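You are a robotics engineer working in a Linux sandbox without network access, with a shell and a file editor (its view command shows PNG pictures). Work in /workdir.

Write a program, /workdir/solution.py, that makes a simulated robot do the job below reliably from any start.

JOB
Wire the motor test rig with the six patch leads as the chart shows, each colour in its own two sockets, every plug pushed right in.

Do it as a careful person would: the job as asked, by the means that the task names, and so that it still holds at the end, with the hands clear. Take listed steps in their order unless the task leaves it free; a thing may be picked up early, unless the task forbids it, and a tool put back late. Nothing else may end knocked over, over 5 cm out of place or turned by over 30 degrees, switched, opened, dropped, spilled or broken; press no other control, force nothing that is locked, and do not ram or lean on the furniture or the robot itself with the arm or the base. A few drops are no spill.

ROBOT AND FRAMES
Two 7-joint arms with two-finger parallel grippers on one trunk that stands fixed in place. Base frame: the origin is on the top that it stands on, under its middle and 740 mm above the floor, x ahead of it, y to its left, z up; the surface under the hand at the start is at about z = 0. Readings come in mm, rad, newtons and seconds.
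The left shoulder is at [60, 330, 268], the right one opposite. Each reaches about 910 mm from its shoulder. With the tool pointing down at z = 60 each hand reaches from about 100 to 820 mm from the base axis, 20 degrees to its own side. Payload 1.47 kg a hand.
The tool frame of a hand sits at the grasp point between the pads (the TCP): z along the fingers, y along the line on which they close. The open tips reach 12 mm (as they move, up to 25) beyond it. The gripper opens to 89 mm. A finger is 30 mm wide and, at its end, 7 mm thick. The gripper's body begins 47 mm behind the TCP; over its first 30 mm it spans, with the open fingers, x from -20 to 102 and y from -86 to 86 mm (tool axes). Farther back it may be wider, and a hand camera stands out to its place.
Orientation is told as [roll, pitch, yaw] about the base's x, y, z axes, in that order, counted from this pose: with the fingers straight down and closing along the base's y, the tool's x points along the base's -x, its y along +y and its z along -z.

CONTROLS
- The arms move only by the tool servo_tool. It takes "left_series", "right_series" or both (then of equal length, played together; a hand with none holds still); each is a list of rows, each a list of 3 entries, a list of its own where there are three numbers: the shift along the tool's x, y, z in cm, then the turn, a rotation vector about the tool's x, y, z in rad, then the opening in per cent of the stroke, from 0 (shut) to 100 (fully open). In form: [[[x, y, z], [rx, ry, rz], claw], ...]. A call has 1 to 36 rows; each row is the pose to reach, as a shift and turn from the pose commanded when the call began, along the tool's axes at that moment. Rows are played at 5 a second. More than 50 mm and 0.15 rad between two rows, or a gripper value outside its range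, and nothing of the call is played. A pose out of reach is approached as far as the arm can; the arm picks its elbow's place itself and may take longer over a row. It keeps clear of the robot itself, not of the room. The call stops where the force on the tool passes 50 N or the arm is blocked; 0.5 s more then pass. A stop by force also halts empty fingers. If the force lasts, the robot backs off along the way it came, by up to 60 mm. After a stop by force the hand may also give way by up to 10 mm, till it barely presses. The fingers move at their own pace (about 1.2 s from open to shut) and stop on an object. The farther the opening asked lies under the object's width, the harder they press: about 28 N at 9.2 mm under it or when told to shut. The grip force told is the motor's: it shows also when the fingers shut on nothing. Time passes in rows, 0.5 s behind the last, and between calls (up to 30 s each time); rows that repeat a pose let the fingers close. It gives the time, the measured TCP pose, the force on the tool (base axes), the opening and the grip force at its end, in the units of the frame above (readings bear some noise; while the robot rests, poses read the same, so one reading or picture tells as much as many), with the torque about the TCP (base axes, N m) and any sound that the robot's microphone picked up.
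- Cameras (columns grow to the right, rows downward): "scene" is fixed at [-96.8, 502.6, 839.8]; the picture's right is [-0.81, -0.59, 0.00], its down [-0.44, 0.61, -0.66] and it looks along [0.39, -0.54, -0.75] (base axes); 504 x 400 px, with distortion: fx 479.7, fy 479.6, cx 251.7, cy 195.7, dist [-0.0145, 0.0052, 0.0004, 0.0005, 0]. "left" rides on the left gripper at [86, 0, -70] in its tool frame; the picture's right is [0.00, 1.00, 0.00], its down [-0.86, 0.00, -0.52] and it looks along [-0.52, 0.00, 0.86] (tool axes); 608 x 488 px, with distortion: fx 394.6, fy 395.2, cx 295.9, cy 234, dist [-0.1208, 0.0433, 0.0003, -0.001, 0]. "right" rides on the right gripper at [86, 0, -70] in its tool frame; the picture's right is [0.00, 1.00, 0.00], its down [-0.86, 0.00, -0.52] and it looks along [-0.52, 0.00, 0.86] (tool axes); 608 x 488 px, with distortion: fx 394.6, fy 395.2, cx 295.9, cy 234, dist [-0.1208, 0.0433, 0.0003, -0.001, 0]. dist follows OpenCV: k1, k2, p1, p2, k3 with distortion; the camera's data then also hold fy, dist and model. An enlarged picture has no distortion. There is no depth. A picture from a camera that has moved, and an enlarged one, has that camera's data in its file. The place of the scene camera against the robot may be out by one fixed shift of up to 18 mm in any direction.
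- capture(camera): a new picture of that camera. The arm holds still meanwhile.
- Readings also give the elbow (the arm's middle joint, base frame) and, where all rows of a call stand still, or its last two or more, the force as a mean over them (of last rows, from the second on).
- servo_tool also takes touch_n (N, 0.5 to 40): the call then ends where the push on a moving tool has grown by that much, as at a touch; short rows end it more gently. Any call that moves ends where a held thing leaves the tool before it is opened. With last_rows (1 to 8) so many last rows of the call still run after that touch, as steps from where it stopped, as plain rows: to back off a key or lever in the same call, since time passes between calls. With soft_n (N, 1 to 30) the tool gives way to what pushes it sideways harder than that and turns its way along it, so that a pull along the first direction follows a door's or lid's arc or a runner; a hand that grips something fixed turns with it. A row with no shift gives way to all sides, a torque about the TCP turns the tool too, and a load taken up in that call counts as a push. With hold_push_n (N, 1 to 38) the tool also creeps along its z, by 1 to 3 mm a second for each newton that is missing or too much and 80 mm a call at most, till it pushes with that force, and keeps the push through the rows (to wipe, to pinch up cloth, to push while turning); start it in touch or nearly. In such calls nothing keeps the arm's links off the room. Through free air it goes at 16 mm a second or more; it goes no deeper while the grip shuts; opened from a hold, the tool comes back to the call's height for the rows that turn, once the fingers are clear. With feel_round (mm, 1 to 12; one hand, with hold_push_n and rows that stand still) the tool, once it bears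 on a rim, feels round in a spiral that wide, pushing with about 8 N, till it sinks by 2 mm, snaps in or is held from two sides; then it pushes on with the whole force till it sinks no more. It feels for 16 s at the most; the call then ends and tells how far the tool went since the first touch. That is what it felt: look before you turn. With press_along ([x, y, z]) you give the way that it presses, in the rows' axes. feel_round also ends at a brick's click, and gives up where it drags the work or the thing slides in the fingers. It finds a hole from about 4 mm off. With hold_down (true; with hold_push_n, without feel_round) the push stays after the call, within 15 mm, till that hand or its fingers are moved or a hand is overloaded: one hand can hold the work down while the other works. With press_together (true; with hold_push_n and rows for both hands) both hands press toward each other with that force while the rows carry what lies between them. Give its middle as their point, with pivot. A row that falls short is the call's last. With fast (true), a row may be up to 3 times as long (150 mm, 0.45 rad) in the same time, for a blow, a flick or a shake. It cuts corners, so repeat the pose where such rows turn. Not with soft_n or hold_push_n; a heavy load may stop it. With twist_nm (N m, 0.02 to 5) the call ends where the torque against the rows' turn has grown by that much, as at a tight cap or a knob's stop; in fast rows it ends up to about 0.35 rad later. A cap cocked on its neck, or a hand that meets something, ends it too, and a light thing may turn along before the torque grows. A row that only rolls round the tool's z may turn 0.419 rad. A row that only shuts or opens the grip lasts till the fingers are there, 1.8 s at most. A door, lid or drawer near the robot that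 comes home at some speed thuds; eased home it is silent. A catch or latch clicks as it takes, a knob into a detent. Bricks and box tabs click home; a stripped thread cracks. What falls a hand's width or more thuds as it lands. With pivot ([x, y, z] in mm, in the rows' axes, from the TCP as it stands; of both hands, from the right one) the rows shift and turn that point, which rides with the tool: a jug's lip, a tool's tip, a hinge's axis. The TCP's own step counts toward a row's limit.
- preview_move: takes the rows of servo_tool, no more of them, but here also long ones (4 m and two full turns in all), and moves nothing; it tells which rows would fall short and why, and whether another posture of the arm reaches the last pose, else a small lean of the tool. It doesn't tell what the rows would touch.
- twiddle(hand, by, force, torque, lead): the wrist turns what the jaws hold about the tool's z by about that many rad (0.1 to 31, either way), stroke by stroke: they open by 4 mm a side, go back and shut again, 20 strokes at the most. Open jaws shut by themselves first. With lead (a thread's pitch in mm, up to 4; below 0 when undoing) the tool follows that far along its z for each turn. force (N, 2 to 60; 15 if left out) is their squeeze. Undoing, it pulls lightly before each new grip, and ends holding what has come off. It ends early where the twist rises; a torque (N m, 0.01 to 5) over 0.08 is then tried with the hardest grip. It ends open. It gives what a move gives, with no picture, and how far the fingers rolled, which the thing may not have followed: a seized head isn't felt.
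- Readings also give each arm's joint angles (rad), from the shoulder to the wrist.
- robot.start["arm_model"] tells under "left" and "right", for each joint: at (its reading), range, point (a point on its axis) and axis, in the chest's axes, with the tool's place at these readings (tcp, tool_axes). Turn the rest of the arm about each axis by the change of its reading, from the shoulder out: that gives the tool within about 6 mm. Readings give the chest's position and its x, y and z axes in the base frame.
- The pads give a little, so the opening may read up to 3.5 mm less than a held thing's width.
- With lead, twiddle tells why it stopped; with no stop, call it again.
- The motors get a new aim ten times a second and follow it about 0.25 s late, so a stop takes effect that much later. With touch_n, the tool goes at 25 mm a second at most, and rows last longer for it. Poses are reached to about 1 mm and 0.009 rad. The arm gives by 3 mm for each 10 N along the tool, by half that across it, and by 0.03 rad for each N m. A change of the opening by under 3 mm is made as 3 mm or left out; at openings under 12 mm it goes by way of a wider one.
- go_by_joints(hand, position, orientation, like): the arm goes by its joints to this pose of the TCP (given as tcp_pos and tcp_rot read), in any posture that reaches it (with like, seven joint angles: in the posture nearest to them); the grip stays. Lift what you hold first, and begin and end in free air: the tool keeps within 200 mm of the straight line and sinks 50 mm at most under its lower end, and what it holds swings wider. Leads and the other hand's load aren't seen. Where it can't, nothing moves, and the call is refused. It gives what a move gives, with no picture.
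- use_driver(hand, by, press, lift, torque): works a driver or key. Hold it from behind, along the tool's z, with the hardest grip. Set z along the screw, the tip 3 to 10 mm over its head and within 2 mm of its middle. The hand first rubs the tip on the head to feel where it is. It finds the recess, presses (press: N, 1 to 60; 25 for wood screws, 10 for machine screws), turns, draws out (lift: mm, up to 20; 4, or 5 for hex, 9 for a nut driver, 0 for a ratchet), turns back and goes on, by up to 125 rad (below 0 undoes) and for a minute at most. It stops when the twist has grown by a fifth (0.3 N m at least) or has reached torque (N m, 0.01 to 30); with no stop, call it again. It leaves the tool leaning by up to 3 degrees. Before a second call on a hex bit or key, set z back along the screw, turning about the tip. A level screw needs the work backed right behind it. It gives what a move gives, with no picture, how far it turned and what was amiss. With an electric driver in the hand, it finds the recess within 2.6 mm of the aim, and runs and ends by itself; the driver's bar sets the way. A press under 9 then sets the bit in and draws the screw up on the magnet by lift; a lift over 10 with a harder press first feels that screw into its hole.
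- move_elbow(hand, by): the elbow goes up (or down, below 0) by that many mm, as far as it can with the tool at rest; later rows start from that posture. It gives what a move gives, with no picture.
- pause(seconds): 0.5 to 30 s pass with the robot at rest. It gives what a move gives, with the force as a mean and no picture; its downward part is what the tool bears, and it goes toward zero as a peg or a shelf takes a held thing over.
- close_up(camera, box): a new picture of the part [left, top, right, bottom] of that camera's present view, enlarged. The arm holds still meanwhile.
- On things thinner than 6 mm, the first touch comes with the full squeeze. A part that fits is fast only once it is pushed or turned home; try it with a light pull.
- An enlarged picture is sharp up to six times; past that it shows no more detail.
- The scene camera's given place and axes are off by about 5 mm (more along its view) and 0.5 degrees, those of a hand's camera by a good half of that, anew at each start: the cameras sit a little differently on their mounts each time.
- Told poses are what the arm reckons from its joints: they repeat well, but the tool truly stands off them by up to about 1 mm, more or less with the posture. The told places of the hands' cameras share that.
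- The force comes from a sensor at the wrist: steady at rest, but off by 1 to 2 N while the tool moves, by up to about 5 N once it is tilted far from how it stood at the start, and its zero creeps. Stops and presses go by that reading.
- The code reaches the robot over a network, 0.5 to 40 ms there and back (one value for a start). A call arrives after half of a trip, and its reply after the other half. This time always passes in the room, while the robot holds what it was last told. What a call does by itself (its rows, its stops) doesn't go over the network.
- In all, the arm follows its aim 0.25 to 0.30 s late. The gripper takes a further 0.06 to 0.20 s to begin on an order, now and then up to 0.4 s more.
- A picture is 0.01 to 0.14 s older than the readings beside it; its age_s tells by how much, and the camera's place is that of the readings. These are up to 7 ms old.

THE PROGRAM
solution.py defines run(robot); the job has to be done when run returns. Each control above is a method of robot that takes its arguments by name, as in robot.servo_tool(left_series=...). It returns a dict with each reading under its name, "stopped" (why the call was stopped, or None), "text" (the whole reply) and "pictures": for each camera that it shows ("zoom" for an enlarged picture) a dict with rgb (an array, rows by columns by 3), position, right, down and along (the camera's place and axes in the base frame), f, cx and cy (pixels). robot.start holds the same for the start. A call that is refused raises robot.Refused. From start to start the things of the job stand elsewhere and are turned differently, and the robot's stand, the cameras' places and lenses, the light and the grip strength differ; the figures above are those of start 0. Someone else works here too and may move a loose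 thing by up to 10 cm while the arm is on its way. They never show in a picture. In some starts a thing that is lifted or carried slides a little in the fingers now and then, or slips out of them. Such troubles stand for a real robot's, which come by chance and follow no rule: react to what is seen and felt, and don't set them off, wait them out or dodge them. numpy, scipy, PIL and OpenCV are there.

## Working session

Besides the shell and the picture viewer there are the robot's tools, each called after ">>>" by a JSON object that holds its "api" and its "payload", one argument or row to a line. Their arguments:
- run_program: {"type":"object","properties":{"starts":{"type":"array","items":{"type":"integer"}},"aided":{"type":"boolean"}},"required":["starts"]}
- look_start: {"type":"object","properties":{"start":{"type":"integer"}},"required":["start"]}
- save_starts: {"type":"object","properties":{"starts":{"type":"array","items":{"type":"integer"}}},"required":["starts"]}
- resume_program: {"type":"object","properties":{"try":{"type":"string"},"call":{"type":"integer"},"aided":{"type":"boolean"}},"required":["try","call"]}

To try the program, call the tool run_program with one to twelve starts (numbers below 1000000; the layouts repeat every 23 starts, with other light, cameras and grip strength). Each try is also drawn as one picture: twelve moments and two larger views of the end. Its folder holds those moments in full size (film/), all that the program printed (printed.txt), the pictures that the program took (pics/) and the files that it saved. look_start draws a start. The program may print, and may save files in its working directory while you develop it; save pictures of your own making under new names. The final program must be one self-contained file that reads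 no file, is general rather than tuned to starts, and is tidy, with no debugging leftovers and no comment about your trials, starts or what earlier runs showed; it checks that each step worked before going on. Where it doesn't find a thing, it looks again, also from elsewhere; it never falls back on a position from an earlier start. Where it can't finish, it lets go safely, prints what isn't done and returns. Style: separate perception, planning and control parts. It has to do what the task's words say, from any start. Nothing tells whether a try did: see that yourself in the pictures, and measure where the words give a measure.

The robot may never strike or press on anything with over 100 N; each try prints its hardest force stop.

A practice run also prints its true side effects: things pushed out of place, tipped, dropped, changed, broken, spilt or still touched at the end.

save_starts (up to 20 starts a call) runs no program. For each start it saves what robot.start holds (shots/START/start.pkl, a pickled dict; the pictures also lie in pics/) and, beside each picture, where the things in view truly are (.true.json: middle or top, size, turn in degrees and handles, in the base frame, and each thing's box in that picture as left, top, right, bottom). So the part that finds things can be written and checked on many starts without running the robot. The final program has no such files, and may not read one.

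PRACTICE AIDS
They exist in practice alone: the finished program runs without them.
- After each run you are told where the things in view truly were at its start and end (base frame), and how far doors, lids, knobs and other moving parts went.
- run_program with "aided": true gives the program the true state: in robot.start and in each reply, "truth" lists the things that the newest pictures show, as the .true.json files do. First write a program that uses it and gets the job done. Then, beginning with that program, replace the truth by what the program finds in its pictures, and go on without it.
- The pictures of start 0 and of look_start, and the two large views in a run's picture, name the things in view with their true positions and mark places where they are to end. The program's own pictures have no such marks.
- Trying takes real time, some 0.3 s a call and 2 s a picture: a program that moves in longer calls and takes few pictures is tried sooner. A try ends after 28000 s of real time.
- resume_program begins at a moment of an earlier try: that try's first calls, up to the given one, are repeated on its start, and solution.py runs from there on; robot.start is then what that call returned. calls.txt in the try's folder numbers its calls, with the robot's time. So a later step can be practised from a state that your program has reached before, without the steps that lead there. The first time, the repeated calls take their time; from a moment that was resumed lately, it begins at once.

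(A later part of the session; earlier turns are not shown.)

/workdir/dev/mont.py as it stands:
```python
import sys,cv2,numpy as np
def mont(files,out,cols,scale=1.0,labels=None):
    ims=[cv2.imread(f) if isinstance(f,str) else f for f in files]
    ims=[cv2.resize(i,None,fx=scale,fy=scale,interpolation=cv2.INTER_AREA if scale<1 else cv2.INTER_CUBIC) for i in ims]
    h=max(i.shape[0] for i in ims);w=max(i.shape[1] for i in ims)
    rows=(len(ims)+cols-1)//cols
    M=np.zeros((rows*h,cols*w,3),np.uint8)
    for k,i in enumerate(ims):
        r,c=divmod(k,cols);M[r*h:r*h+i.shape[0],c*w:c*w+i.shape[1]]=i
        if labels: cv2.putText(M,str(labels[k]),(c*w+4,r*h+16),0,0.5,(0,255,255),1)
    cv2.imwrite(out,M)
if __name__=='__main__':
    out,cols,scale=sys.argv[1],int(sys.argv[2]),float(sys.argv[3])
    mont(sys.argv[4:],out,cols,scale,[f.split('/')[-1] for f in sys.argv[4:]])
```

```bash
cd /workdir; cat src/i_grasp.py src/g_arm.py
```

```text
# ======================================================================
# Planning: how to take hold of a plug or a cable
# ======================================================================
# A plug is held by the upper half of its body, with the fingers slanting by up to 62 degrees to the pin.
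# So one that lies flat can be picked up and then stood in a socket without a change of grip.

OPENING, AIR_OPENING, FINGER_END, PAD_INSET = 18.0, 25.0, 24.8, 1.0
SLANTS = np.radians([0, 20, 35, 45, 55, 62])
HAND_POINTS = hand_points(OPENING)
PLUG_SPHERES = np.array([(0, 0, z, BODY_RADIUS) for z in (-13, -8, -3, 2, 7)] + [(0, 0, z, 2) for z in (12, 18, 24)])
BOOT_SPHERES = np.array([(7, 0, 0, 3.1), (10, 0, 0, 2.85), (13, 0, 0, 2.6), (16, 0, 0, 2.35)])


def finger_gaps(points, radii, inner, opening):
    """How far spheres, in the tool's axes, are from the room that the fingers sweep between two openings."""
    x, y, z = np.abs(points[..., 0]), np.abs(points[..., 1]), points[..., 2]
    gaps = [corner_distance(x - x1, np.maximum(inner / 2 - y, y - y1), z - z1) for _, x1, _, y1, _, z1 in hand_boxes(opening)[:2]]
    return (np.minimum(*gaps) - radii).min(-1)


def furniture_costs(room, poses):
    """The cost of the hand's nearness to the furniture; the fingertips may come down on a surface."""
    points = carried(poses, HAND_POINTS)
    tips = HAND_POINTS[:, 2] > 15
    beside = room.furniture_distance(points[:, tips] + 3 * UP).min(1) - 2.2
    rest = np.minimum(room.furniture_distance(points[:, ~tips]), room.stand_distance(points[:, ~tips]) - 8).min(1)
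    return np.where((beside > 0) & (rest > 3.5), np.clip(1 - rest / 12, 0, 1) ** 2, np.inf)


def plug_costs(poses, others):
    """The cost of the hand's coming down on or near other plugs."""
    if not others:
        return np.zeros(len(poses))
    points = carried(poses, HAND_POINTS)
    places = np.vstack([[p.top + 3 * p.pin, p.origin + 5 * p.pin, p.tip - 6 * p.pin - 3 * UP] for p in others])
    across, nearest = cKDTree(places[:, :2]).query(points[..., :2])
    gaps = np.hypot(across, np.maximum(points[..., 2] - places[nearest, 2], 0)).min(1) - BODY_RADIUS
    return 4.0 * np.clip(1 - gaps / 7, 0, 1.5) ** 2


def clutter_costs(clutter, rig, poses, inner, opening):
    """The cost of leads under the fingers, or between them and what they are to close on."""
    ys = np.arange(inner, opening / 2 + FINGER_THICKNESS + 0.6, 1.7)
    faces = np.vstack([grid(np.linspace(-15, 15, 16), ys, [FINGER_END]), grid([-15, 15], ys, FINGER_END - np.arange(2, 16, 2)),
                       grid(np.linspace(-8, 8, 7), opening / 2 + np.array([10, 13]), [FINGER_END - 9])])
    faces = np.vstack([faces, faces * [1, -1, 1]])
    points = carried(poses, faces)
    telling = (points[..., 2] < rig.height(points) + 4.5) | (np.abs(faces[:, 1]) < opening / 2)
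    under, near = (np.clip((clutter.heights(points, margin) - points[..., 2]) / 2, 0, 1) for margin in (0, 2.5))
    return ((0.05 * under + 0.006 * near) * (1 + 3 * telling)).sum(1)


def rolled_down(plug):
    """A lying plug as it will be once a finger has come down on its slanting boot; and the angle that it rolls."""
    side = unit(np.cross(UP, plug.pin))
    side *= np.sign(side @ plug.boot)
    angle = heading(side @ plug.frame)
    if abs(plug.pin[2]) > 0.5 or plug.boot[2] < 0 or abs(angle) > np.radians(58):
        return plug, 0.0
    return Plug(plug.origin - 1.0 * abs(angle) * side, plug.frame @ turn(angle * UP), plug.score), abs(angle)


def sphere_centres(plug, table):
    return table[:, :3] @ plug.frame.T + plug.origin


def in_tool(poses, points):
    """Points in the tool's axes at each pose."""
    return (points - poses[:, None, :3]) @ frames_of(poses)


def body_grasps(plug, spins, opening):
    """Poses of the tool for holding a plug such that it can be set in a socket; for each, the length along which the
    pads bear, their gap from the boot as they shut, and a cost."""
    slant, spin, depth, across = grid(SLANTS, spins, [-5, -3.4, -1.5, 0.5, 3], [-4, 0, 2.5, 4.5, 7]).T
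    y = level(spin) @ plug.frame.T
    u = np.cross(y, plug.pin)
    cos, sin = np.cos(slant)[:, None], np.sin(slant)[:, None]
    frames = np.stack([cos * u - sin * plug.pin, y, sin * u + cos * plug.pin], -1)
    poses = pose_of(plug.origin + depth[:, None] * plug.pin - across[:, None] * frames[:, :, 0] - FINGER_END * frames[:, :, 2], frames)
    axis = in_tool(poses, plug.origin + np.arange(BODY_TOP + 1.125, BODY_FOOT - 1, 0.25)[:, None] * plug.pin)
    contact = 0.25 * ((np.abs(axis[..., 0]) < FINGER_HALF_WIDTH - 0.8) & (axis[..., 2] < FINGER_END - PAD_INSET)).sum(1)
    overhang = depth + (across + FINGER_HALF_WIDTH) * np.sin(slant) - BODY_FOOT
    boot_gap = finger_gaps(in_tool(poses, sphere_centres(plug, BOOT_SPHERES)), BOOT_SPHERES[:, 3], 2 * BODY_RADIUS, opening)
    costs = 0.1 * np.maximum(overhang - 2, 0) ** 2 + 0.3 * slant ** 2
    good = (contact > 6.5) & (overhang < 6.5) & (boot_gap > -1.3)
    return poses[good], contact[good], boot_gap[good], costs[good]


def plug_grasps(room, plug, clutter, others):
    """Poses of the tool for taking a plug from above, with their costs."""
    level_spin = heading(np.cross(UP, plug.pin) @ plug.frame) if plug.tilt > 0.5 else 0.0
    poses, contact, boot_gap, costs = body_grasps(plug, level_spin + np.radians(np.r_[0:360:15, -7, 7, 173, 187]), OPENING)
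    boot_way, body_way = (np.min([finger_gaps(in_tool(poses, sphere_centres(plug, table) - rise * UP), table[:, 3], OPENING, OPENING)
                                  for rise in range(3, 34, 5)], 0) for table in (BOOT_SPHERES, PLUG_SPHERES))
    costs += (np.maximum(12 - contact, 0) / 3.5) ** 2 + 0.15 * np.maximum(1.0 - boot_gap, 0) + 0.2 * np.maximum(3.0 - body_way, 0)
    good = (boot_way > -0.5) & (body_way > 1.2) & (frames_of(poses)[:, 2, 2] < -0.45)
    poses, costs = poses[good], costs[good]
    if len(poses):
        costs += furniture_costs(room, poses)
    poses, costs = poses[np.isfinite(costs)], costs[np.isfinite(costs)]
    if len(poses):
        costs += plug_costs(poses, others)
    if len(poses) and clutter:
        costs += clutter_costs(clutter, room.rig, poses, BODY_RADIUS + 1.5, OPENING)
    return varied_best(poses, costs, 14 if plug.tilt > 0.5 else 36)


def hanging_grasps(plug, cable):
    """Poses of the tool for taking a plug that hangs by its cable, coming in along the fingers; with their costs."""
    poses, contact, boot_gap, costs = body_grasps(plug, np.radians(np.arange(0, 360, 15)), AIR_OPENING)
    costs += (np.maximum(15 - contact, 0) / 4.5) ** 2 + 0.5 * np.maximum(2.5 - boot_gap, 0)
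    points = in_tool(poses, cable[1:])
    x, y, z = points[..., 0], np.abs(points[..., 1]), points[..., 2]
    shutting = finger_gaps(points, CABLE_RADIUS, 2 * BODY_RADIUS, AIR_OPENING)
    sweeping = np.min([corner_distance(np.maximum(x0 - x, x - x1), np.maximum(y0 - y, y - y1), z - z1)
                       for x0, x1, y0, y1, _, z1 in hand_boxes(AIR_OPENING) if y1 > 0], 0) - CABLE_RADIUS
    wanted = 3.0 + 0.08 * np.linalg.norm(cable[1:] - plug.origin, axis=1)
    costs += 0.25 * np.maximum(3 - shutting, 0) + 2.5 * (np.maximum(1 - sweeping / wanted, 0) ** 2).max(1)
    upward = np.maximum(frames_of(poses)[:, 2, 2] + 0.2, 0)
    return varied_best(poses, costs + 4.0 * upward ** 2, 24)


def pinch_places(clutter, colour, plug):
    """Places on and near a plug by which its lead can merely be lifted: (point, heading, width, cost)."""
    places = [(plug.boot_end + 2 * plug.boot, heading(plug.boot), 2 * CABLE_RADIUS, 4.0 + 3.0 * (plug.score < SURE_SCORE))]
    if plug.score > SURE_SCORE and abs(plug.pin[2]) < 0.5:
        places += [(plug.origin - 9 * plug.pin, heading(plug.pin), 2 * BODY_RADIUS, 2.0),
                   (plug.tip - 8 * plug.pin, heading(plug.pin), 2 * PIN_RADIUS, 3.5)]
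    points = clutter.points[colour]
    points = points[segment_distance(points, plug.top, plug.tip) > 17]
    for point in points[np.unique(np.round(points[:, :2] / 5), axis=0, return_index=True)[1]]:
        near = points[np.linalg.norm((points - point)[:, :2], axis=1) < 7]
        if len(near) > 12:
            _, spreads, axes = np.linalg.svd((near - near.mean(0))[:, :2], full_matrices=False)
            cost = 4.5 + np.linalg.norm(near.mean(0) - plug.boot_end) / 25 + 3 * spreads[1] / spreads[0]
            places.append((near.mean(0), heading(axes[0]), 2 * CABLE_RADIUS, cost))
    return places


def pinches(room, clutter, plug, others, place, way, width):
    """Poses of the tool for pinching a lead at a place where it runs along the heading `way`, with their costs."""
    turned, pitch, offset = grid([0, np.pi, 0.3, -0.3, np.pi + 0.3, np.pi - 0.3], [0, -0.35, 0.35, -0.6, 0.6],
                                 [-12, -10, -5, 0, 5, 10, 12]).T
    angles = np.c_[0 * pitch, pitch, way + turned]
    poses = np.array([pose_with(np.array([x, 0, FINGER_END]), place - 9 * UP, a) for x, a in zip(offset, angles)])
    tips = carried(poses, HAND_POINTS[HAND_POINTS[:, 2] > 15])
    poses = raised(poses, np.maximum((room.rig.height(tips, 1.0) - tips[..., 2]).max(1), 0))
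    x, _, z = in_tool(poses, place[None])[:, 0].T
    thick = np.vstack([BOOT_SPHERES[:3], PLUG_SPHERES[:5]]) if width < BODY_RADIUS else BOOT_SPHERES
    gaps = np.min([finger_gaps(in_tool(poses, sphere_centres(plug, thick) - rise * UP), thick[:, 3], inner, OPENING)
                   for rise, inner in ((0, width + 3), (5, OPENING), (12, OPENING), (20, OPENING))], 0)
    good = (FINGER_END - z > 1.0) & (np.abs(x) < 12.5) & (gaps > -0.5)
    costs = (np.maximum(3 - FINGER_END + z, 0) / 4 + 2 * pitch ** 2 + width / 3 * np.abs(np.sin(turned))
             + 0.4 * np.maximum(2 - gaps, 0) + furniture_costs(room, poses) + plug_costs(poses, others)
             + 0.5 * clutter_costs(clutter, room.rig, poses, OPENING / 2, OPENING))
    return varied_best(poses, np.where(good, costs, np.inf), 6)


def varied_best(poses, costs, count):
    """The cheapest poses, leaving out those that are much like a cheaper one."""
    frames, kept = frames_of(poses) if len(poses) else [], []
    for k in np.argsort(costs):
        like = [j for j in kept if np.linalg.norm(frames[j] - frames[k]) < min(0.15 + 0.05 * len(kept), 0.7)
                and np.linalg.norm(poses[j, :3] - poses[k, :3]) < 20]
        if not like and np.isfinite(costs[k]) and len(kept) < count:
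            kept.append(k)
    return poses[kept], costs[kept]

# ======================================================================
# Planning: the arms' kinematics and the room round them
# ======================================================================

CAMERA_PLACE = np.array([86.0, 0.0, -70.0])
CAMERA_AXES = np.column_stack([[0, 1, 0], unit([-0.856, 0, -0.517]), unit([-0.517, 0, 0.856])])
FINGER_HALF_WIDTH, FINGER_THICKNESS = 15.0, 7.0


def finger_reach(opening):
    """How far the finger ends stand beyond the TCP."""
    return float(np.interp(opening, [0, 12, 25, 53, 89], [24.2, 24.8, 24.6, 21.7, 11.8]))


def hand_boxes(opening):
    """The gripper as boxes in the tool's axes: x from, x to, y from, y to, z from, z to."""
    gap, end = opening / 2, finger_reach(opening)
    finger = [(-15, 15, gap, gap + FINGER_THICKNESS, end - 39, end),
              (-8, 8, gap, gap + 13.5, end - 39, end - 9),
              (-14, 14, gap + 3, gap + 19, -47, end - 39),
              (-7, 7, gap + 15, gap + 32, -47, end - 48),
              (-7, 7, gap + 30, 0.68 * gap + 56, -62, -36)]
    mirrored = [(x0, x1, -y1, -y0, z0, z1) for x0, x1, y0, y1, z0, z1 in finger]
    body = [(-22, 31, -54, 54, -77, -47), (-36, 37, -54, 54, -160, -77), (-56, -30, -30, 30, -121, -83),
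            (74, 97, -13, 13, -88, -65), (85, 109, -13, 13, -100, -78)]
    return np.array(finger + mirrored + body, float)


def hand_points(opening, spacing=12.0):
    """Points along the edges and end faces of the gripper's boxes."""
    points = []
    for box in hand_boxes(opening):
        size = spacing * (1.0 if box[5] > -45 else 2.0)
        ticks = [np.linspace(box[2 * i], box[2 * i + 1], int(np.ceil((box[2 * i + 1] - box[2 * i]) / size)) + 1)
                 for i in range(3)]
        inside = grid(*ticks)
        faces = (inside == box[0::2]) | (inside == box[1::2])
        points.append(inside[(faces.sum(1) >= 2) | (inside[:, 2] == box[5])])
    return np.vstack(points)


class Kinematics:
    """One arm's joints, for many postures at once."""

    def __init__(self, start, hand):
        model, chest = start["arm_model"][hand], np.array(start["chest position"], float)
        axes = np.array(start["chest axes"], float)
        self.rest, self.limits = np.array(model["at"]), np.array(model["range"])
        self.points, self.axes = np.array(model["point"]) @ axes + chest, unit(np.array(model["axis"]) @ axes)
        self.tcp, self.tool = np.array(model["tcp"]) @ axes + chest, (np.array(model["tool_axes"]) @ axes).T
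        self.crosses = [np.cross(np.eye(3), axis) for axis in self.axes]
        self.shoulder, self.sense = self.points[0], np.sign(self.axes[0, 2])

    def forward(self, joints):
        """TCPs, tool frames, and a point on and the direction of each joint's axis."""
        frame, shift = np.tile(np.eye(3), (len(joints), 1, 1)), np.zeros((len(joints), 3))
        points, axes = np.empty((2, len(joints), 7, 3))
        change = (joints - self.rest)[..., None, None]
        for i, cross in enumerate(self.crosses):
            points[:, i], axes[:, i] = frame @ self.points[i] + shift, frame @ self.axes[i]
            frame = frame @ (np.eye(3) + np.sin(change[:, i]) * cross + (1 - np.cos(change[:, i])) * (cross @ cross))
            shift = points[:, i] - frame @ self.points[i]
        return frame @ self.tcp + shift, frame @ self.tool, points, axes

    def approach(self, joints, poses, rounds):
        """Least joint motion toward the poses, as the servo makes it; and the error before the last round."""
        frames = frames_of(poses)
        for _ in range(rounds):
            tcp, tool, points, axes = self.forward(joints)
            error = np.hstack([(poses[..., :3] - tcp) / 300,
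                               Rotation.from_matrix(frames @ tool.swapaxes(1, 2)).as_rotvec()])
            rates = np.concatenate([np.cross(axes, tcp[:, None] - points) / 300, axes], -1)
            change = (rates @ np.linalg.solve(rates.swapaxes(1, 2) @ rates + 1e-3 * np.eye(6), error[..., None]))[..., 0]
            joints = joints + change * np.minimum(1, 0.6 / (np.abs(change).max(1, keepdims=True) + 1e-9))
        return joints, np.linalg.norm(error, axis=1)

    def postures(self, poses, present):
        """Various postures that reach the poses, and the number of the pose that each belongs to."""
        seeds = np.array([(-swivel, 0.1, swivel, 1.9, wrist, 1.1, 0.0)
                          for swivel in (-1.4, -0.7, 0.0, 0.7, 1.4) for wrist in (-1.5, 0.0, 1.5)])
        bearing = heading(poses[:, :3] - 250 * frames_of(poses)[:, :, 2] - self.shoulder)
        joints = seeds + (self.sense * bearing)[:, None, None] * np.eye(7)[0]
        joints = np.concatenate([joints, np.tile(present, (len(poses), 1, 1))], 1)
        numbers = np.repeat(np.arange(len(poses)), joints.shape[1])
        joints, wanted = joints.reshape(-1, 7), poses[numbers]
        spin = Rotation.from_matrix(self.forward(joints)[1].swapaxes(1, 2) @ frames_of(wanted)).as_quat()
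        joints[:, 6] += self.sense * 2 * np.arctan2(spin[:, 2], spin[:, 3])
        joints, error = self.approach(joints, wanted, 12)
        joints[:, 0::2] = wrap(joints[:, 0::2])
        good = (error < 0.003) & (self.joint_margin(joints) > 0)
        joints, numbers = joints[good], numbers[good]
        _, first = np.unique(np.c_[numbers, np.round(joints / 0.35)], axis=0, return_index=True)
        return joints[first], numbers[first]

    def joint_margin(self, joints):
        """Distance from the joints' limits, a stretched elbow, an upper arm laid far back and a locked wrist, as mm."""
        free = np.minimum(joints - self.limits[:, 0], self.limits[:, 1] - joints).min(-1)
        unlocked = np.hypot(joints[..., 5], np.minimum(np.abs(joints[..., 1]), np.abs(np.cos(joints[..., 4]))))
        return 250 * (np.minimum.reduce([free, joints[..., 3] - 0.45, joints[..., 1] + 1.35, unlocked - 0.08]) - 0.04)

    LINK_RADII = np.array([66, 66, 62, 56, 60, 62, 58, 56, 56, 50, 48, 50, 58, 50, 46, 62, 54, 30, 24, 34, 34], float)
    TOOL_SPHERES = np.array([(0, 0, -255), (0, 0, -185), (0, 0, -110), (0, 0, -55), (90, 0, -82), (0, 0, 2),
                             (0, 50, -18), (0, -50, -18)], float)
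    UPPER_ARM, FOREARM, WRIST, WHOLE = slice(0, 5), slice(8, 10), 12, slice(None)
    WRIST_AND_HAND, TOOL, HAND = slice(-10, None), slice(-8, None), slice(-6, None)

    def spheres(self, joints):
        """Centres of the spheres that stand for the links, their side housings and the hand."""
        tcp, tool, points, axes = self.forward(joints)
        shoulder, upper, elbow, wrist = (points[:, i] for i in (0, 2, 3, 4))
        rise, forearm = upper - shoulder, axes[:, 4] * ((elbow - wrist) * axes[:, 4]).sum(-1, keepdims=True)
        links = [shoulder, shoulder + 65 * axes[:, 1], shoulder + 0.3 * rise + 55 * axes[:, 1],
                 shoulder + 0.45 * rise, shoulder + 0.8 * rise, elbow + 18 * axes[:, 3], elbow - 55 * axes[:, 3],
                 wrist + 0.8 * forearm - 55 * axes[:, 3], wrist + 0.78 * forearm, wrist + 0.55 * forearm,
                 wrist + 0.3 * forearm - 20 * axes[:, 5], wrist - 55 * axes[:, 5], wrist]
        return np.concatenate([np.stack(links, 1), self.TOOL_SPHERES @ tool.swapaxes(1, 2) + tcp[:, None]], 1)

    @classmethod
    def apart(cls, centres, part, other_centres, other_part):
        """Least clearance between two parts, of one arm or of both, for each posture."""
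        a, b = centres[:, part], other_centres[:, other_part]
        squares = (a ** 2).sum(-1)[:, :, None] + (b ** 2).sum(-1)[:, None] - 2 * a @ b.swapaxes(1, 2)
        return (np.sqrt(np.maximum(squares, 0)) - cls.LINK_RADII[part, None] - cls.LINK_RADII[other_part]).min((1, 2))


def segment_distance(points, a, b):
    along = np.clip((points - a) @ (b - a) / ((b - a) @ (b - a) + 1e-9), 0, 1)
    return np.linalg.norm(points - a - along[..., None] * (b - a), axis=-1)


class Room:
    """Clearances from the furniture and from the robot itself; `joints` holds both arms' present postures."""

    POST = [((0, 0, 0), (0, 0, 70), 52), ((55, 0, 90), (-90, 0, 90), 40),
            ((-24, 0, 100), (-165, 0, 720), 24), ((-165, 0, 720), (-60, 0, 980), 60)]
    LEAD_HEIGHT = 25.0

    def __init__(self, rig, kinematics, joints):
        self.rig, self.kinematics, self.joints = rig, kinematics, joints
        self.lead = None  # the room taken by a lead that hangs from a hand: two ends and a radius
        self.refused = {hand: [] for hand in HANDS}  # postures that the robot wouldn't go to
        self.chart = Chart(rig.to_base([135.0, 0.0, 0.0]), rig.place[2], half_width=290.0)
        self.columns = {hand: [(lifted(k.shoulder, 0), k.shoulder, 50), (lifted(k.shoulder, -50),) * 2 + (82,)]
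                        for hand, k in kinematics.items()}

    def with_posture(self, hand, joints):
        """The room as it would be with one arm in another posture."""
        room = copy.copy(self)
        room.joints = {**self.joints, hand: joints}
        return room

    def furniture_distance(self, points):
        """Distance from the table, the blocks on it, the chart and the walls; below zero inside them."""
        local = self.rig.to_local(points)
        x, y, z = local[..., 0], local[..., 1], local[..., 2]
        distance = np.minimum.reduce([z, y - SIDE_WALL_Y, BACK_WALL_X - x, self.chart.distance(points)])
        for x0, x1, y0, y1, top in BLOCKS:
            block = corner_distance(np.maximum(x0 - x, x - x1), np.maximum(y0 - y, y - y1), z - top)
            distance = np.minimum(distance, block)
        return distance

    def stand_distance(self, points, hands=HANDS):
        """Distance from the robot's post and the arms' columns."""
        capsules = self.POST + [capsule for hand in hands for capsule in self.columns[hand]]
        return np.min([segment_distance(points, np.array(a, float), np.array(b, float)) - r for a, b, r in capsules], 0)

    def is_open_ground(self, eye, point):
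        """Whether a point is one where a lead can lie, with neither the chart nor the robot's stand before it."""
        local = self.rig.to_local(point)
        sight = np.linspace(point, eye, 80)
        return bool(not within(TRAY, local) and not within(NEIGHBOURS[0], local) and not within(MOTOR, local, -6)
                    and SIDE_WALL_Y < local[1] and local[0] < BACK_WALL_X and self.stand_distance(sight).min() > 0
                    and not self.chart.hides(eye, point))

    def arm_margin(self, hand, joints, with_hand=False):
        """Least clearance of each posture; the leads, and the hand against the furniture, count only if asked.

        With the elbow behind and the wrist above the shoulder the robot doesn't keep to a posture; that counts too."""
        arm, other = self.kinematics[hand], other_hand(hand)
        centres, radii = arm.spheres(joints), arm.LINK_RADII
        fixed = np.minimum(self.furniture_distance(centres), self.stand_distance(centres, [other]))
        fixed[:, 8:] = np.minimum(fixed[:, 8:], self.stand_distance(centres[:, 8:], [hand]))
        fixed[:, arm.HAND] += -self.LEAD_HEIGHT if with_hand else np.inf
        if with_hand and self.lead:
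            fixed = np.minimum(fixed, segment_distance(centres, *self.lead[:2]) - self.lead[2])
        elevation = np.arcsin(unit(centres[:, arm.WRIST] - arm.shoulder)[:, 2])
        beside = self.kinematics[other].spheres(self.joints[other][None])
        return np.minimum.reduce([
            (fixed - radii).min(1), arm.joint_margin(joints), 250 * np.maximum(joints[:, 1] + 0.9, 0.92 - elevation),
            arm.apart(centres, arm.WRIST_AND_HAND, centres, arm.UPPER_ARM),
            arm.apart(centres, arm.HAND, centres, arm.FOREARM),
            arm.apart(centres, arm.WHOLE, beside, arm.WHOLE) - (25 if with_hand else 15)])

    def refusal_costs(self, hand, joints):
        """The cost of postures that are like one that the robot has refused."""
        return 6.0 * sum(np.abs(joints - refused)[:, :6].max(1) < 0.4 for refused in self.refused[hand])

    def arms_apart(self, postures):
        """Clearance between the arms; `postures` holds as many for the one hand as for the other."""
        left, right = (self.kinematics[hand].spheres(postures[hand]) for hand in HANDS)
        return Kinematics.apart(left, Kinematics.WHOLE, right, Kinematics.WHOLE)

    def robot_hides(self, hand, joints, eyes, points):
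        """For each posture of an arm and its camera's place: which of the points lie behind a part of the robot."""
        arm, other = self.kinematics[hand], other_hand(hand)
        still = list(zip(self.kinematics[other].spheres(self.joints[other][None])[0], arm.LINK_RADII))
        for a, b, radius in self.POST + [column[0] for column in self.columns.values()]:
            count = int(np.linalg.norm(np.subtract(b, a)) / radius) + 2
            still += [(centre, radius) for centre in np.linspace(a, b, count)]
        centres = np.concatenate([arm.spheres(joints)[:, :12], np.tile([c for c, _ in still], (len(joints), 1, 1))], 1)
        radii = np.r_[arm.LINK_RADII[:12], [r for _, r in still]]
        sights, offsets = points - eyes[:, None], centres - eyes[:, None]
        along = np.clip(unit(sights) @ offsets.swapaxes(1, 2), 0, np.linalg.norm(sights, axis=-1, keepdims=True))
        beside = (offsets ** 2).sum(-1)[:, None] - 2 * along * (unit(sights) @ offsets.swapaxes(1, 2)) + along ** 2
        return (beside < radii ** 2).any(-1)
```

```bash
cd /workdir; cat src/a_station.py; ls runs/035_start5 | head -80; python3 dev/mont.py view/a.png 2 1 runs/035_start5/d028* runs/035_start5/d029* runs/035_start2/d011* runs/035_start2/d012* runs/035_start2/d055* runs/035_start2/d056*; cat dev/dbg.py
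```

```text
# ======================================================================
# The workstation, in the rig's own frame (origin on the table under the rig's middle)
# ======================================================================

PANEL_Z, RACK_Z, BOARD_Z = 42.0, 20.0, 10.0
SOCKETS = {
    "PULSE": (-78, 154), "0 V": (-28, 154), "+12 V": (22, 154),
    "GROUND": (-82, 52), "SPEED": (-82, 0), "OUT B": (-82, -52), "POWER": (-32, 52), "OUT A": (-32, -52),
    "IN": (50, 52), "OUT": (50, -52), "PLUS": (-78, -154), "MINUS": (-18, -154),
}
SOCKET_POINTS = lifted(np.array(list(SOCKETS.values())), PANEL_Z)
RING_RADIUS = 7.5

# Blocks that stand on the table: x from, x to, y from, y to, height.
MODULES = [(-111, 111, 105, 203, PANEL_Z), (-111, -5, -79, 79, PANEL_Z),
           (14, 111, -79, 79, PANEL_Z), (-111, 111, -203, -105, PANEL_Z)]
RACKS = [(-124, 124, 242, 366, RACK_Z), (-124, 124, -366, -242, RACK_Z)]
BOARD = (-120, 120, -213, 213, BOARD_Z)
MOTOR = (53, 89, -188, -118, 78)
TRAY = (-135, 145, 404, 600, 26)
NEIGHBOURS = [(-150, 160, 600, 1500, 90), (160, 420, 380, 1500, 270)]
SURFACES = np.array(MODULES + RACKS + [BOARD, MOTOR], float)
BLOCKS = np.array(MODULES + RACKS + [BOARD, MOTOR, TRAY] + NEIGHBOURS, float)
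SIDE_WALL_Y, BACK_WALL_X = -520.0, 410.0
TABLE_EDGE_X = -20.0  # in the base frame


def within(block, xy, margin=0.0):
    return ((xy[..., 0] > block[0] - margin) & (xy[..., 0] < block[1] + margin)
            & (xy[..., 1] > block[2] - margin) & (xy[..., 1] < block[3] + margin))


class Rig:
    """Where the rig stands in the base frame."""

    def __init__(self, x, y, yaw):
        self.place = np.array([x, y, yaw], float)
        self.origin, self.axes = np.array([x, y, 0.0]), turn(yaw * UP)
        self.sockets = dict(zip(SOCKETS, self.to_base(SOCKET_POINTS)))

    def to_base(self, points):
        return np.asarray(points, float) @ self.axes.T + self.origin

    def to_local(self, points):
        return (np.asarray(points, float) - self.origin) @ self.axes

    def height(self, points, margin=0.0):
        """Height of the highest surface within `margin` of each point."""
        local = self.to_local(lifted(points, 0.0))
        return np.max([within(block, local, margin) * block[4] for block in SURFACES], 0)
cal2.pkl
calls.txt
d001_measure.jpg
d002_drift.jpg
d003_hanging.jpg
d004_nearer.jpg
d005_hanging.jpg
d006_nearer.jpg
d007_inspect.jpg
d008_measure.jpg
d009_measure.jpg
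d010_drift.jpg
d011_hanging.jpg
d012_nearer.jpg
d013_hanging.jpg
d014_nearer.jpg
d015_inspect.jpg
d016_measure.jpg
d017_hanging.jpg
d018_nearer.jpg
d019_hanging.jpg
d020_nearer.jpg
d021_inspect.jpg
d022_measure.jpg
d023_measure.jpg
d024_drift.jpg
d025_hanging.jpg
d026_nearer.jpg
d027_inspect.jpg
d028_measure.jpg
d029_measure.jpg
d030_measure.jpg
d031_measure.jpg
d032_measure.jpg
d033_measure.jpg
d034_measure.jpg
d035_measure.jpg
d036_drift.jpg
d037_measure.jpg
d038_measure.jpg
d039_measure.jpg
d040_measure.jpg
d041_drift.jpg
d042_hanging.jpg
d043_nearer.jpg
d044_inspect.jpg
d045_measure.jpg
d046_measure.jpg
d047_measure.jpg
d048_measure.jpg
d049_measure.jpg
d050_measure.jpg
d051_measure.jpg
d052_measure.jpg
d053_measure.jpg
d054_measure.jpg
d055_measure.jpg
d056_measure.jpg
d057_measure.jpg
d058_measure.jpg
d059_measure.jpg
d060_measure.jpg
d061_measure.jpg
d062_measure.jpg
d063_measure.jpg
d064_measure.jpg
d065_standing.jpg
d066_standing.jpg
d067_standing.jpg
d068_standing.jpg
d069_standing.jpg
d070_standing.jpg
d071_standing.jpg
d072_standing.jpg
d073_standing.jpg
d074_standing.jpg
dbg.txt
film
film.png
hanging0124.pkl
import pickle,glob,time,sys,os
sys.path.insert(0,'/workdir/dev')
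from mont import mont
for _f in sorted(glob.glob('/workdir/src/*.py')): exec(compile(open(_f).read(),_f,'exec'))
np.set_printoptions(precision=2,suppress=True,linewidth=200)
def draw_plug(view,plug,im=None,col=(0,255,0)):
    im=view.rgb[...,::-1].copy() if im is None else im
    _,uv,n,l,parts=PlugFitter.outline(PlugFitter.__new__(PlugFitter),view,plug.origin[None],plug.frame[None],1.0)
    for p,w in zip(uv[0],l[0]):
        if w>0: cv2.circle(im,(int(round(p[0])),int(round(p[1]))),1,col,-1)
    return im
def load_run(d):
    """The recorder's log with the pixels put back (lazily)."""
    log=pickle.load(open(d+'/log.pkl','rb')); files=sorted(f for f in glob.glob(d+'/pics/*.png') if not f.split('/')[-1].startswith('000_'))
    k=0
    for name,kw,o in log:
        if isinstance(o,str): continue
        for c,p in o['pictures'].items():
            if name=='start': p['file']=f'{d}/pics/000_{c}.png'
            elif k<len(files): p['file']=files[k]; k+=1
    return log
def pic(entry):
    p=dict(list(entry[2]['pictures'].values())[0]); p['rgb']=cv2.imread(p['file'])[...,::-1].copy(); return p
def run_views(d):
    """Calibrated views of a recorded run: rig, {log index: View}, log."""
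    log=load_run(d); K={h:Kinematics(log[0][2],h) for h in HANDS}; q={}; at={}
    for i,e in enumerate(log):
        if isinstance(e[2],str): continue
        for h in HANDS:
            if h+'_joint angles' in e[2]: q[h]=np.array(e[2][h+'_joint angles'])
        if e[0] in('capture','close_up') and e[1]['camera'] in HANDS: at[i]=(e[1]['camera'],q[e[1]['camera']])
    if not os.path.exists(d+'/cal2.pkl'):
        place=pickle.load(open(d+'/cal.pkl','rb'))[0]; rig=Rig(*place); looks=[]
        for i,(h,j) in at.items():
            if log[i][0]=='capture':
                p=pic(log[i]); seen=sight_sockets(View(p),rig)
                if len(seen)>=5: looks.append((h,j,p,seen))
        rig,cal,mis=calibrate(looks,rig,K); pickle.dump((rig.place,{h:c.errors for h,c in cal.items()}),open(d+'/cal2.pkl','wb')); print(d,rig.place,round(mis,2),len(looks))
    place,err=pickle.load(open(d+'/cal2.pkl','rb')); cal={h:Calibration(K[h],err[h]) for h in HANDS}
    def view(i): v=cal[at[i][0]].view(pic(log[i]),at[i][1]); v.hand,v.joints=at[i]; return v
    return Rig(*place),view,log
def run_room(d):
    rig,view,log=run_views(d); K={h:Kinematics(log[0][2],h) for h in HANDS}; room=Room(rig,K,{h:np.array(log[0][2][h+'_joint angles']) for h in HANDS})
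    marks=pickle.load(open(d+'/cal.pkl','rb'))[2]
    room.chart=locate_chart(view([m for m in marks if m[1]=='chart'][0][0]),rig)[0]
    return room,view,log,marks
def tcentre(p): return p.origin+4*p.boot+5*p.pin
import types
sys.modules['sol']=types.ModuleType('sol'); sys.modules['sol'].__dict__.update(globals())
def debug(*a,**k): pass
def plain_room(xy,d='/workdir/runs/029_start12'):
    st=pickle.load(open(d+'/log.pkl','rb'))[0][2]; K={h:Kinematics(st,h) for h in HANDS}
    room=Room(Rig(xy[0],xy[1],0),K,{h:np.array(st[h+'_joint angles']) for h in HANDS})
    room.chart=Chart(room.rig.to_base([147.,0,0]),0)
    for h in HANDS:
        j,c=parking_choices(room,h); room.joints[h]=j[c.argmin()]
    return room
LAYOUTS=[(330,-15),(330,-65),(330,-115),(280,-115),(280,-165),(330,-215),(280,-265),(330,-315)]
WIRING={'red':('+12 V','IN'),'black':('0 V','GROUND'),'white':('PULSE','SPEED'),'yellow':('POWER','OUT'),'blue':('OUT A','PLUS'),'green':('OUT B','MINUS')}
def fake_job(xy):
    room=plain_room(xy); cell=Cell.__new__(Cell); cell.room=room; cell.parked=set(HANDS); cell.rng=np.random.default_rng(0)
    cell.arms=types.SimpleNamespace(kinematics=room.kinematics,joints=room.joints)
    j=Job.__new__(Job); j.cell=cell; j.arms=cell.arms; j.wiring=WIRING; j.lookout=Lookout(cell); j.seated={}; j.standing={}; j.failed_grasps=[]; j.failed_landings=[]; j.tries=dict.fromkeys(COLOURS,0)
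    return j
class _U(pickle.Unpickler):
    def persistent_load(s,p): return None
def undump(f): return _U(open(f,'rb')).load()
```

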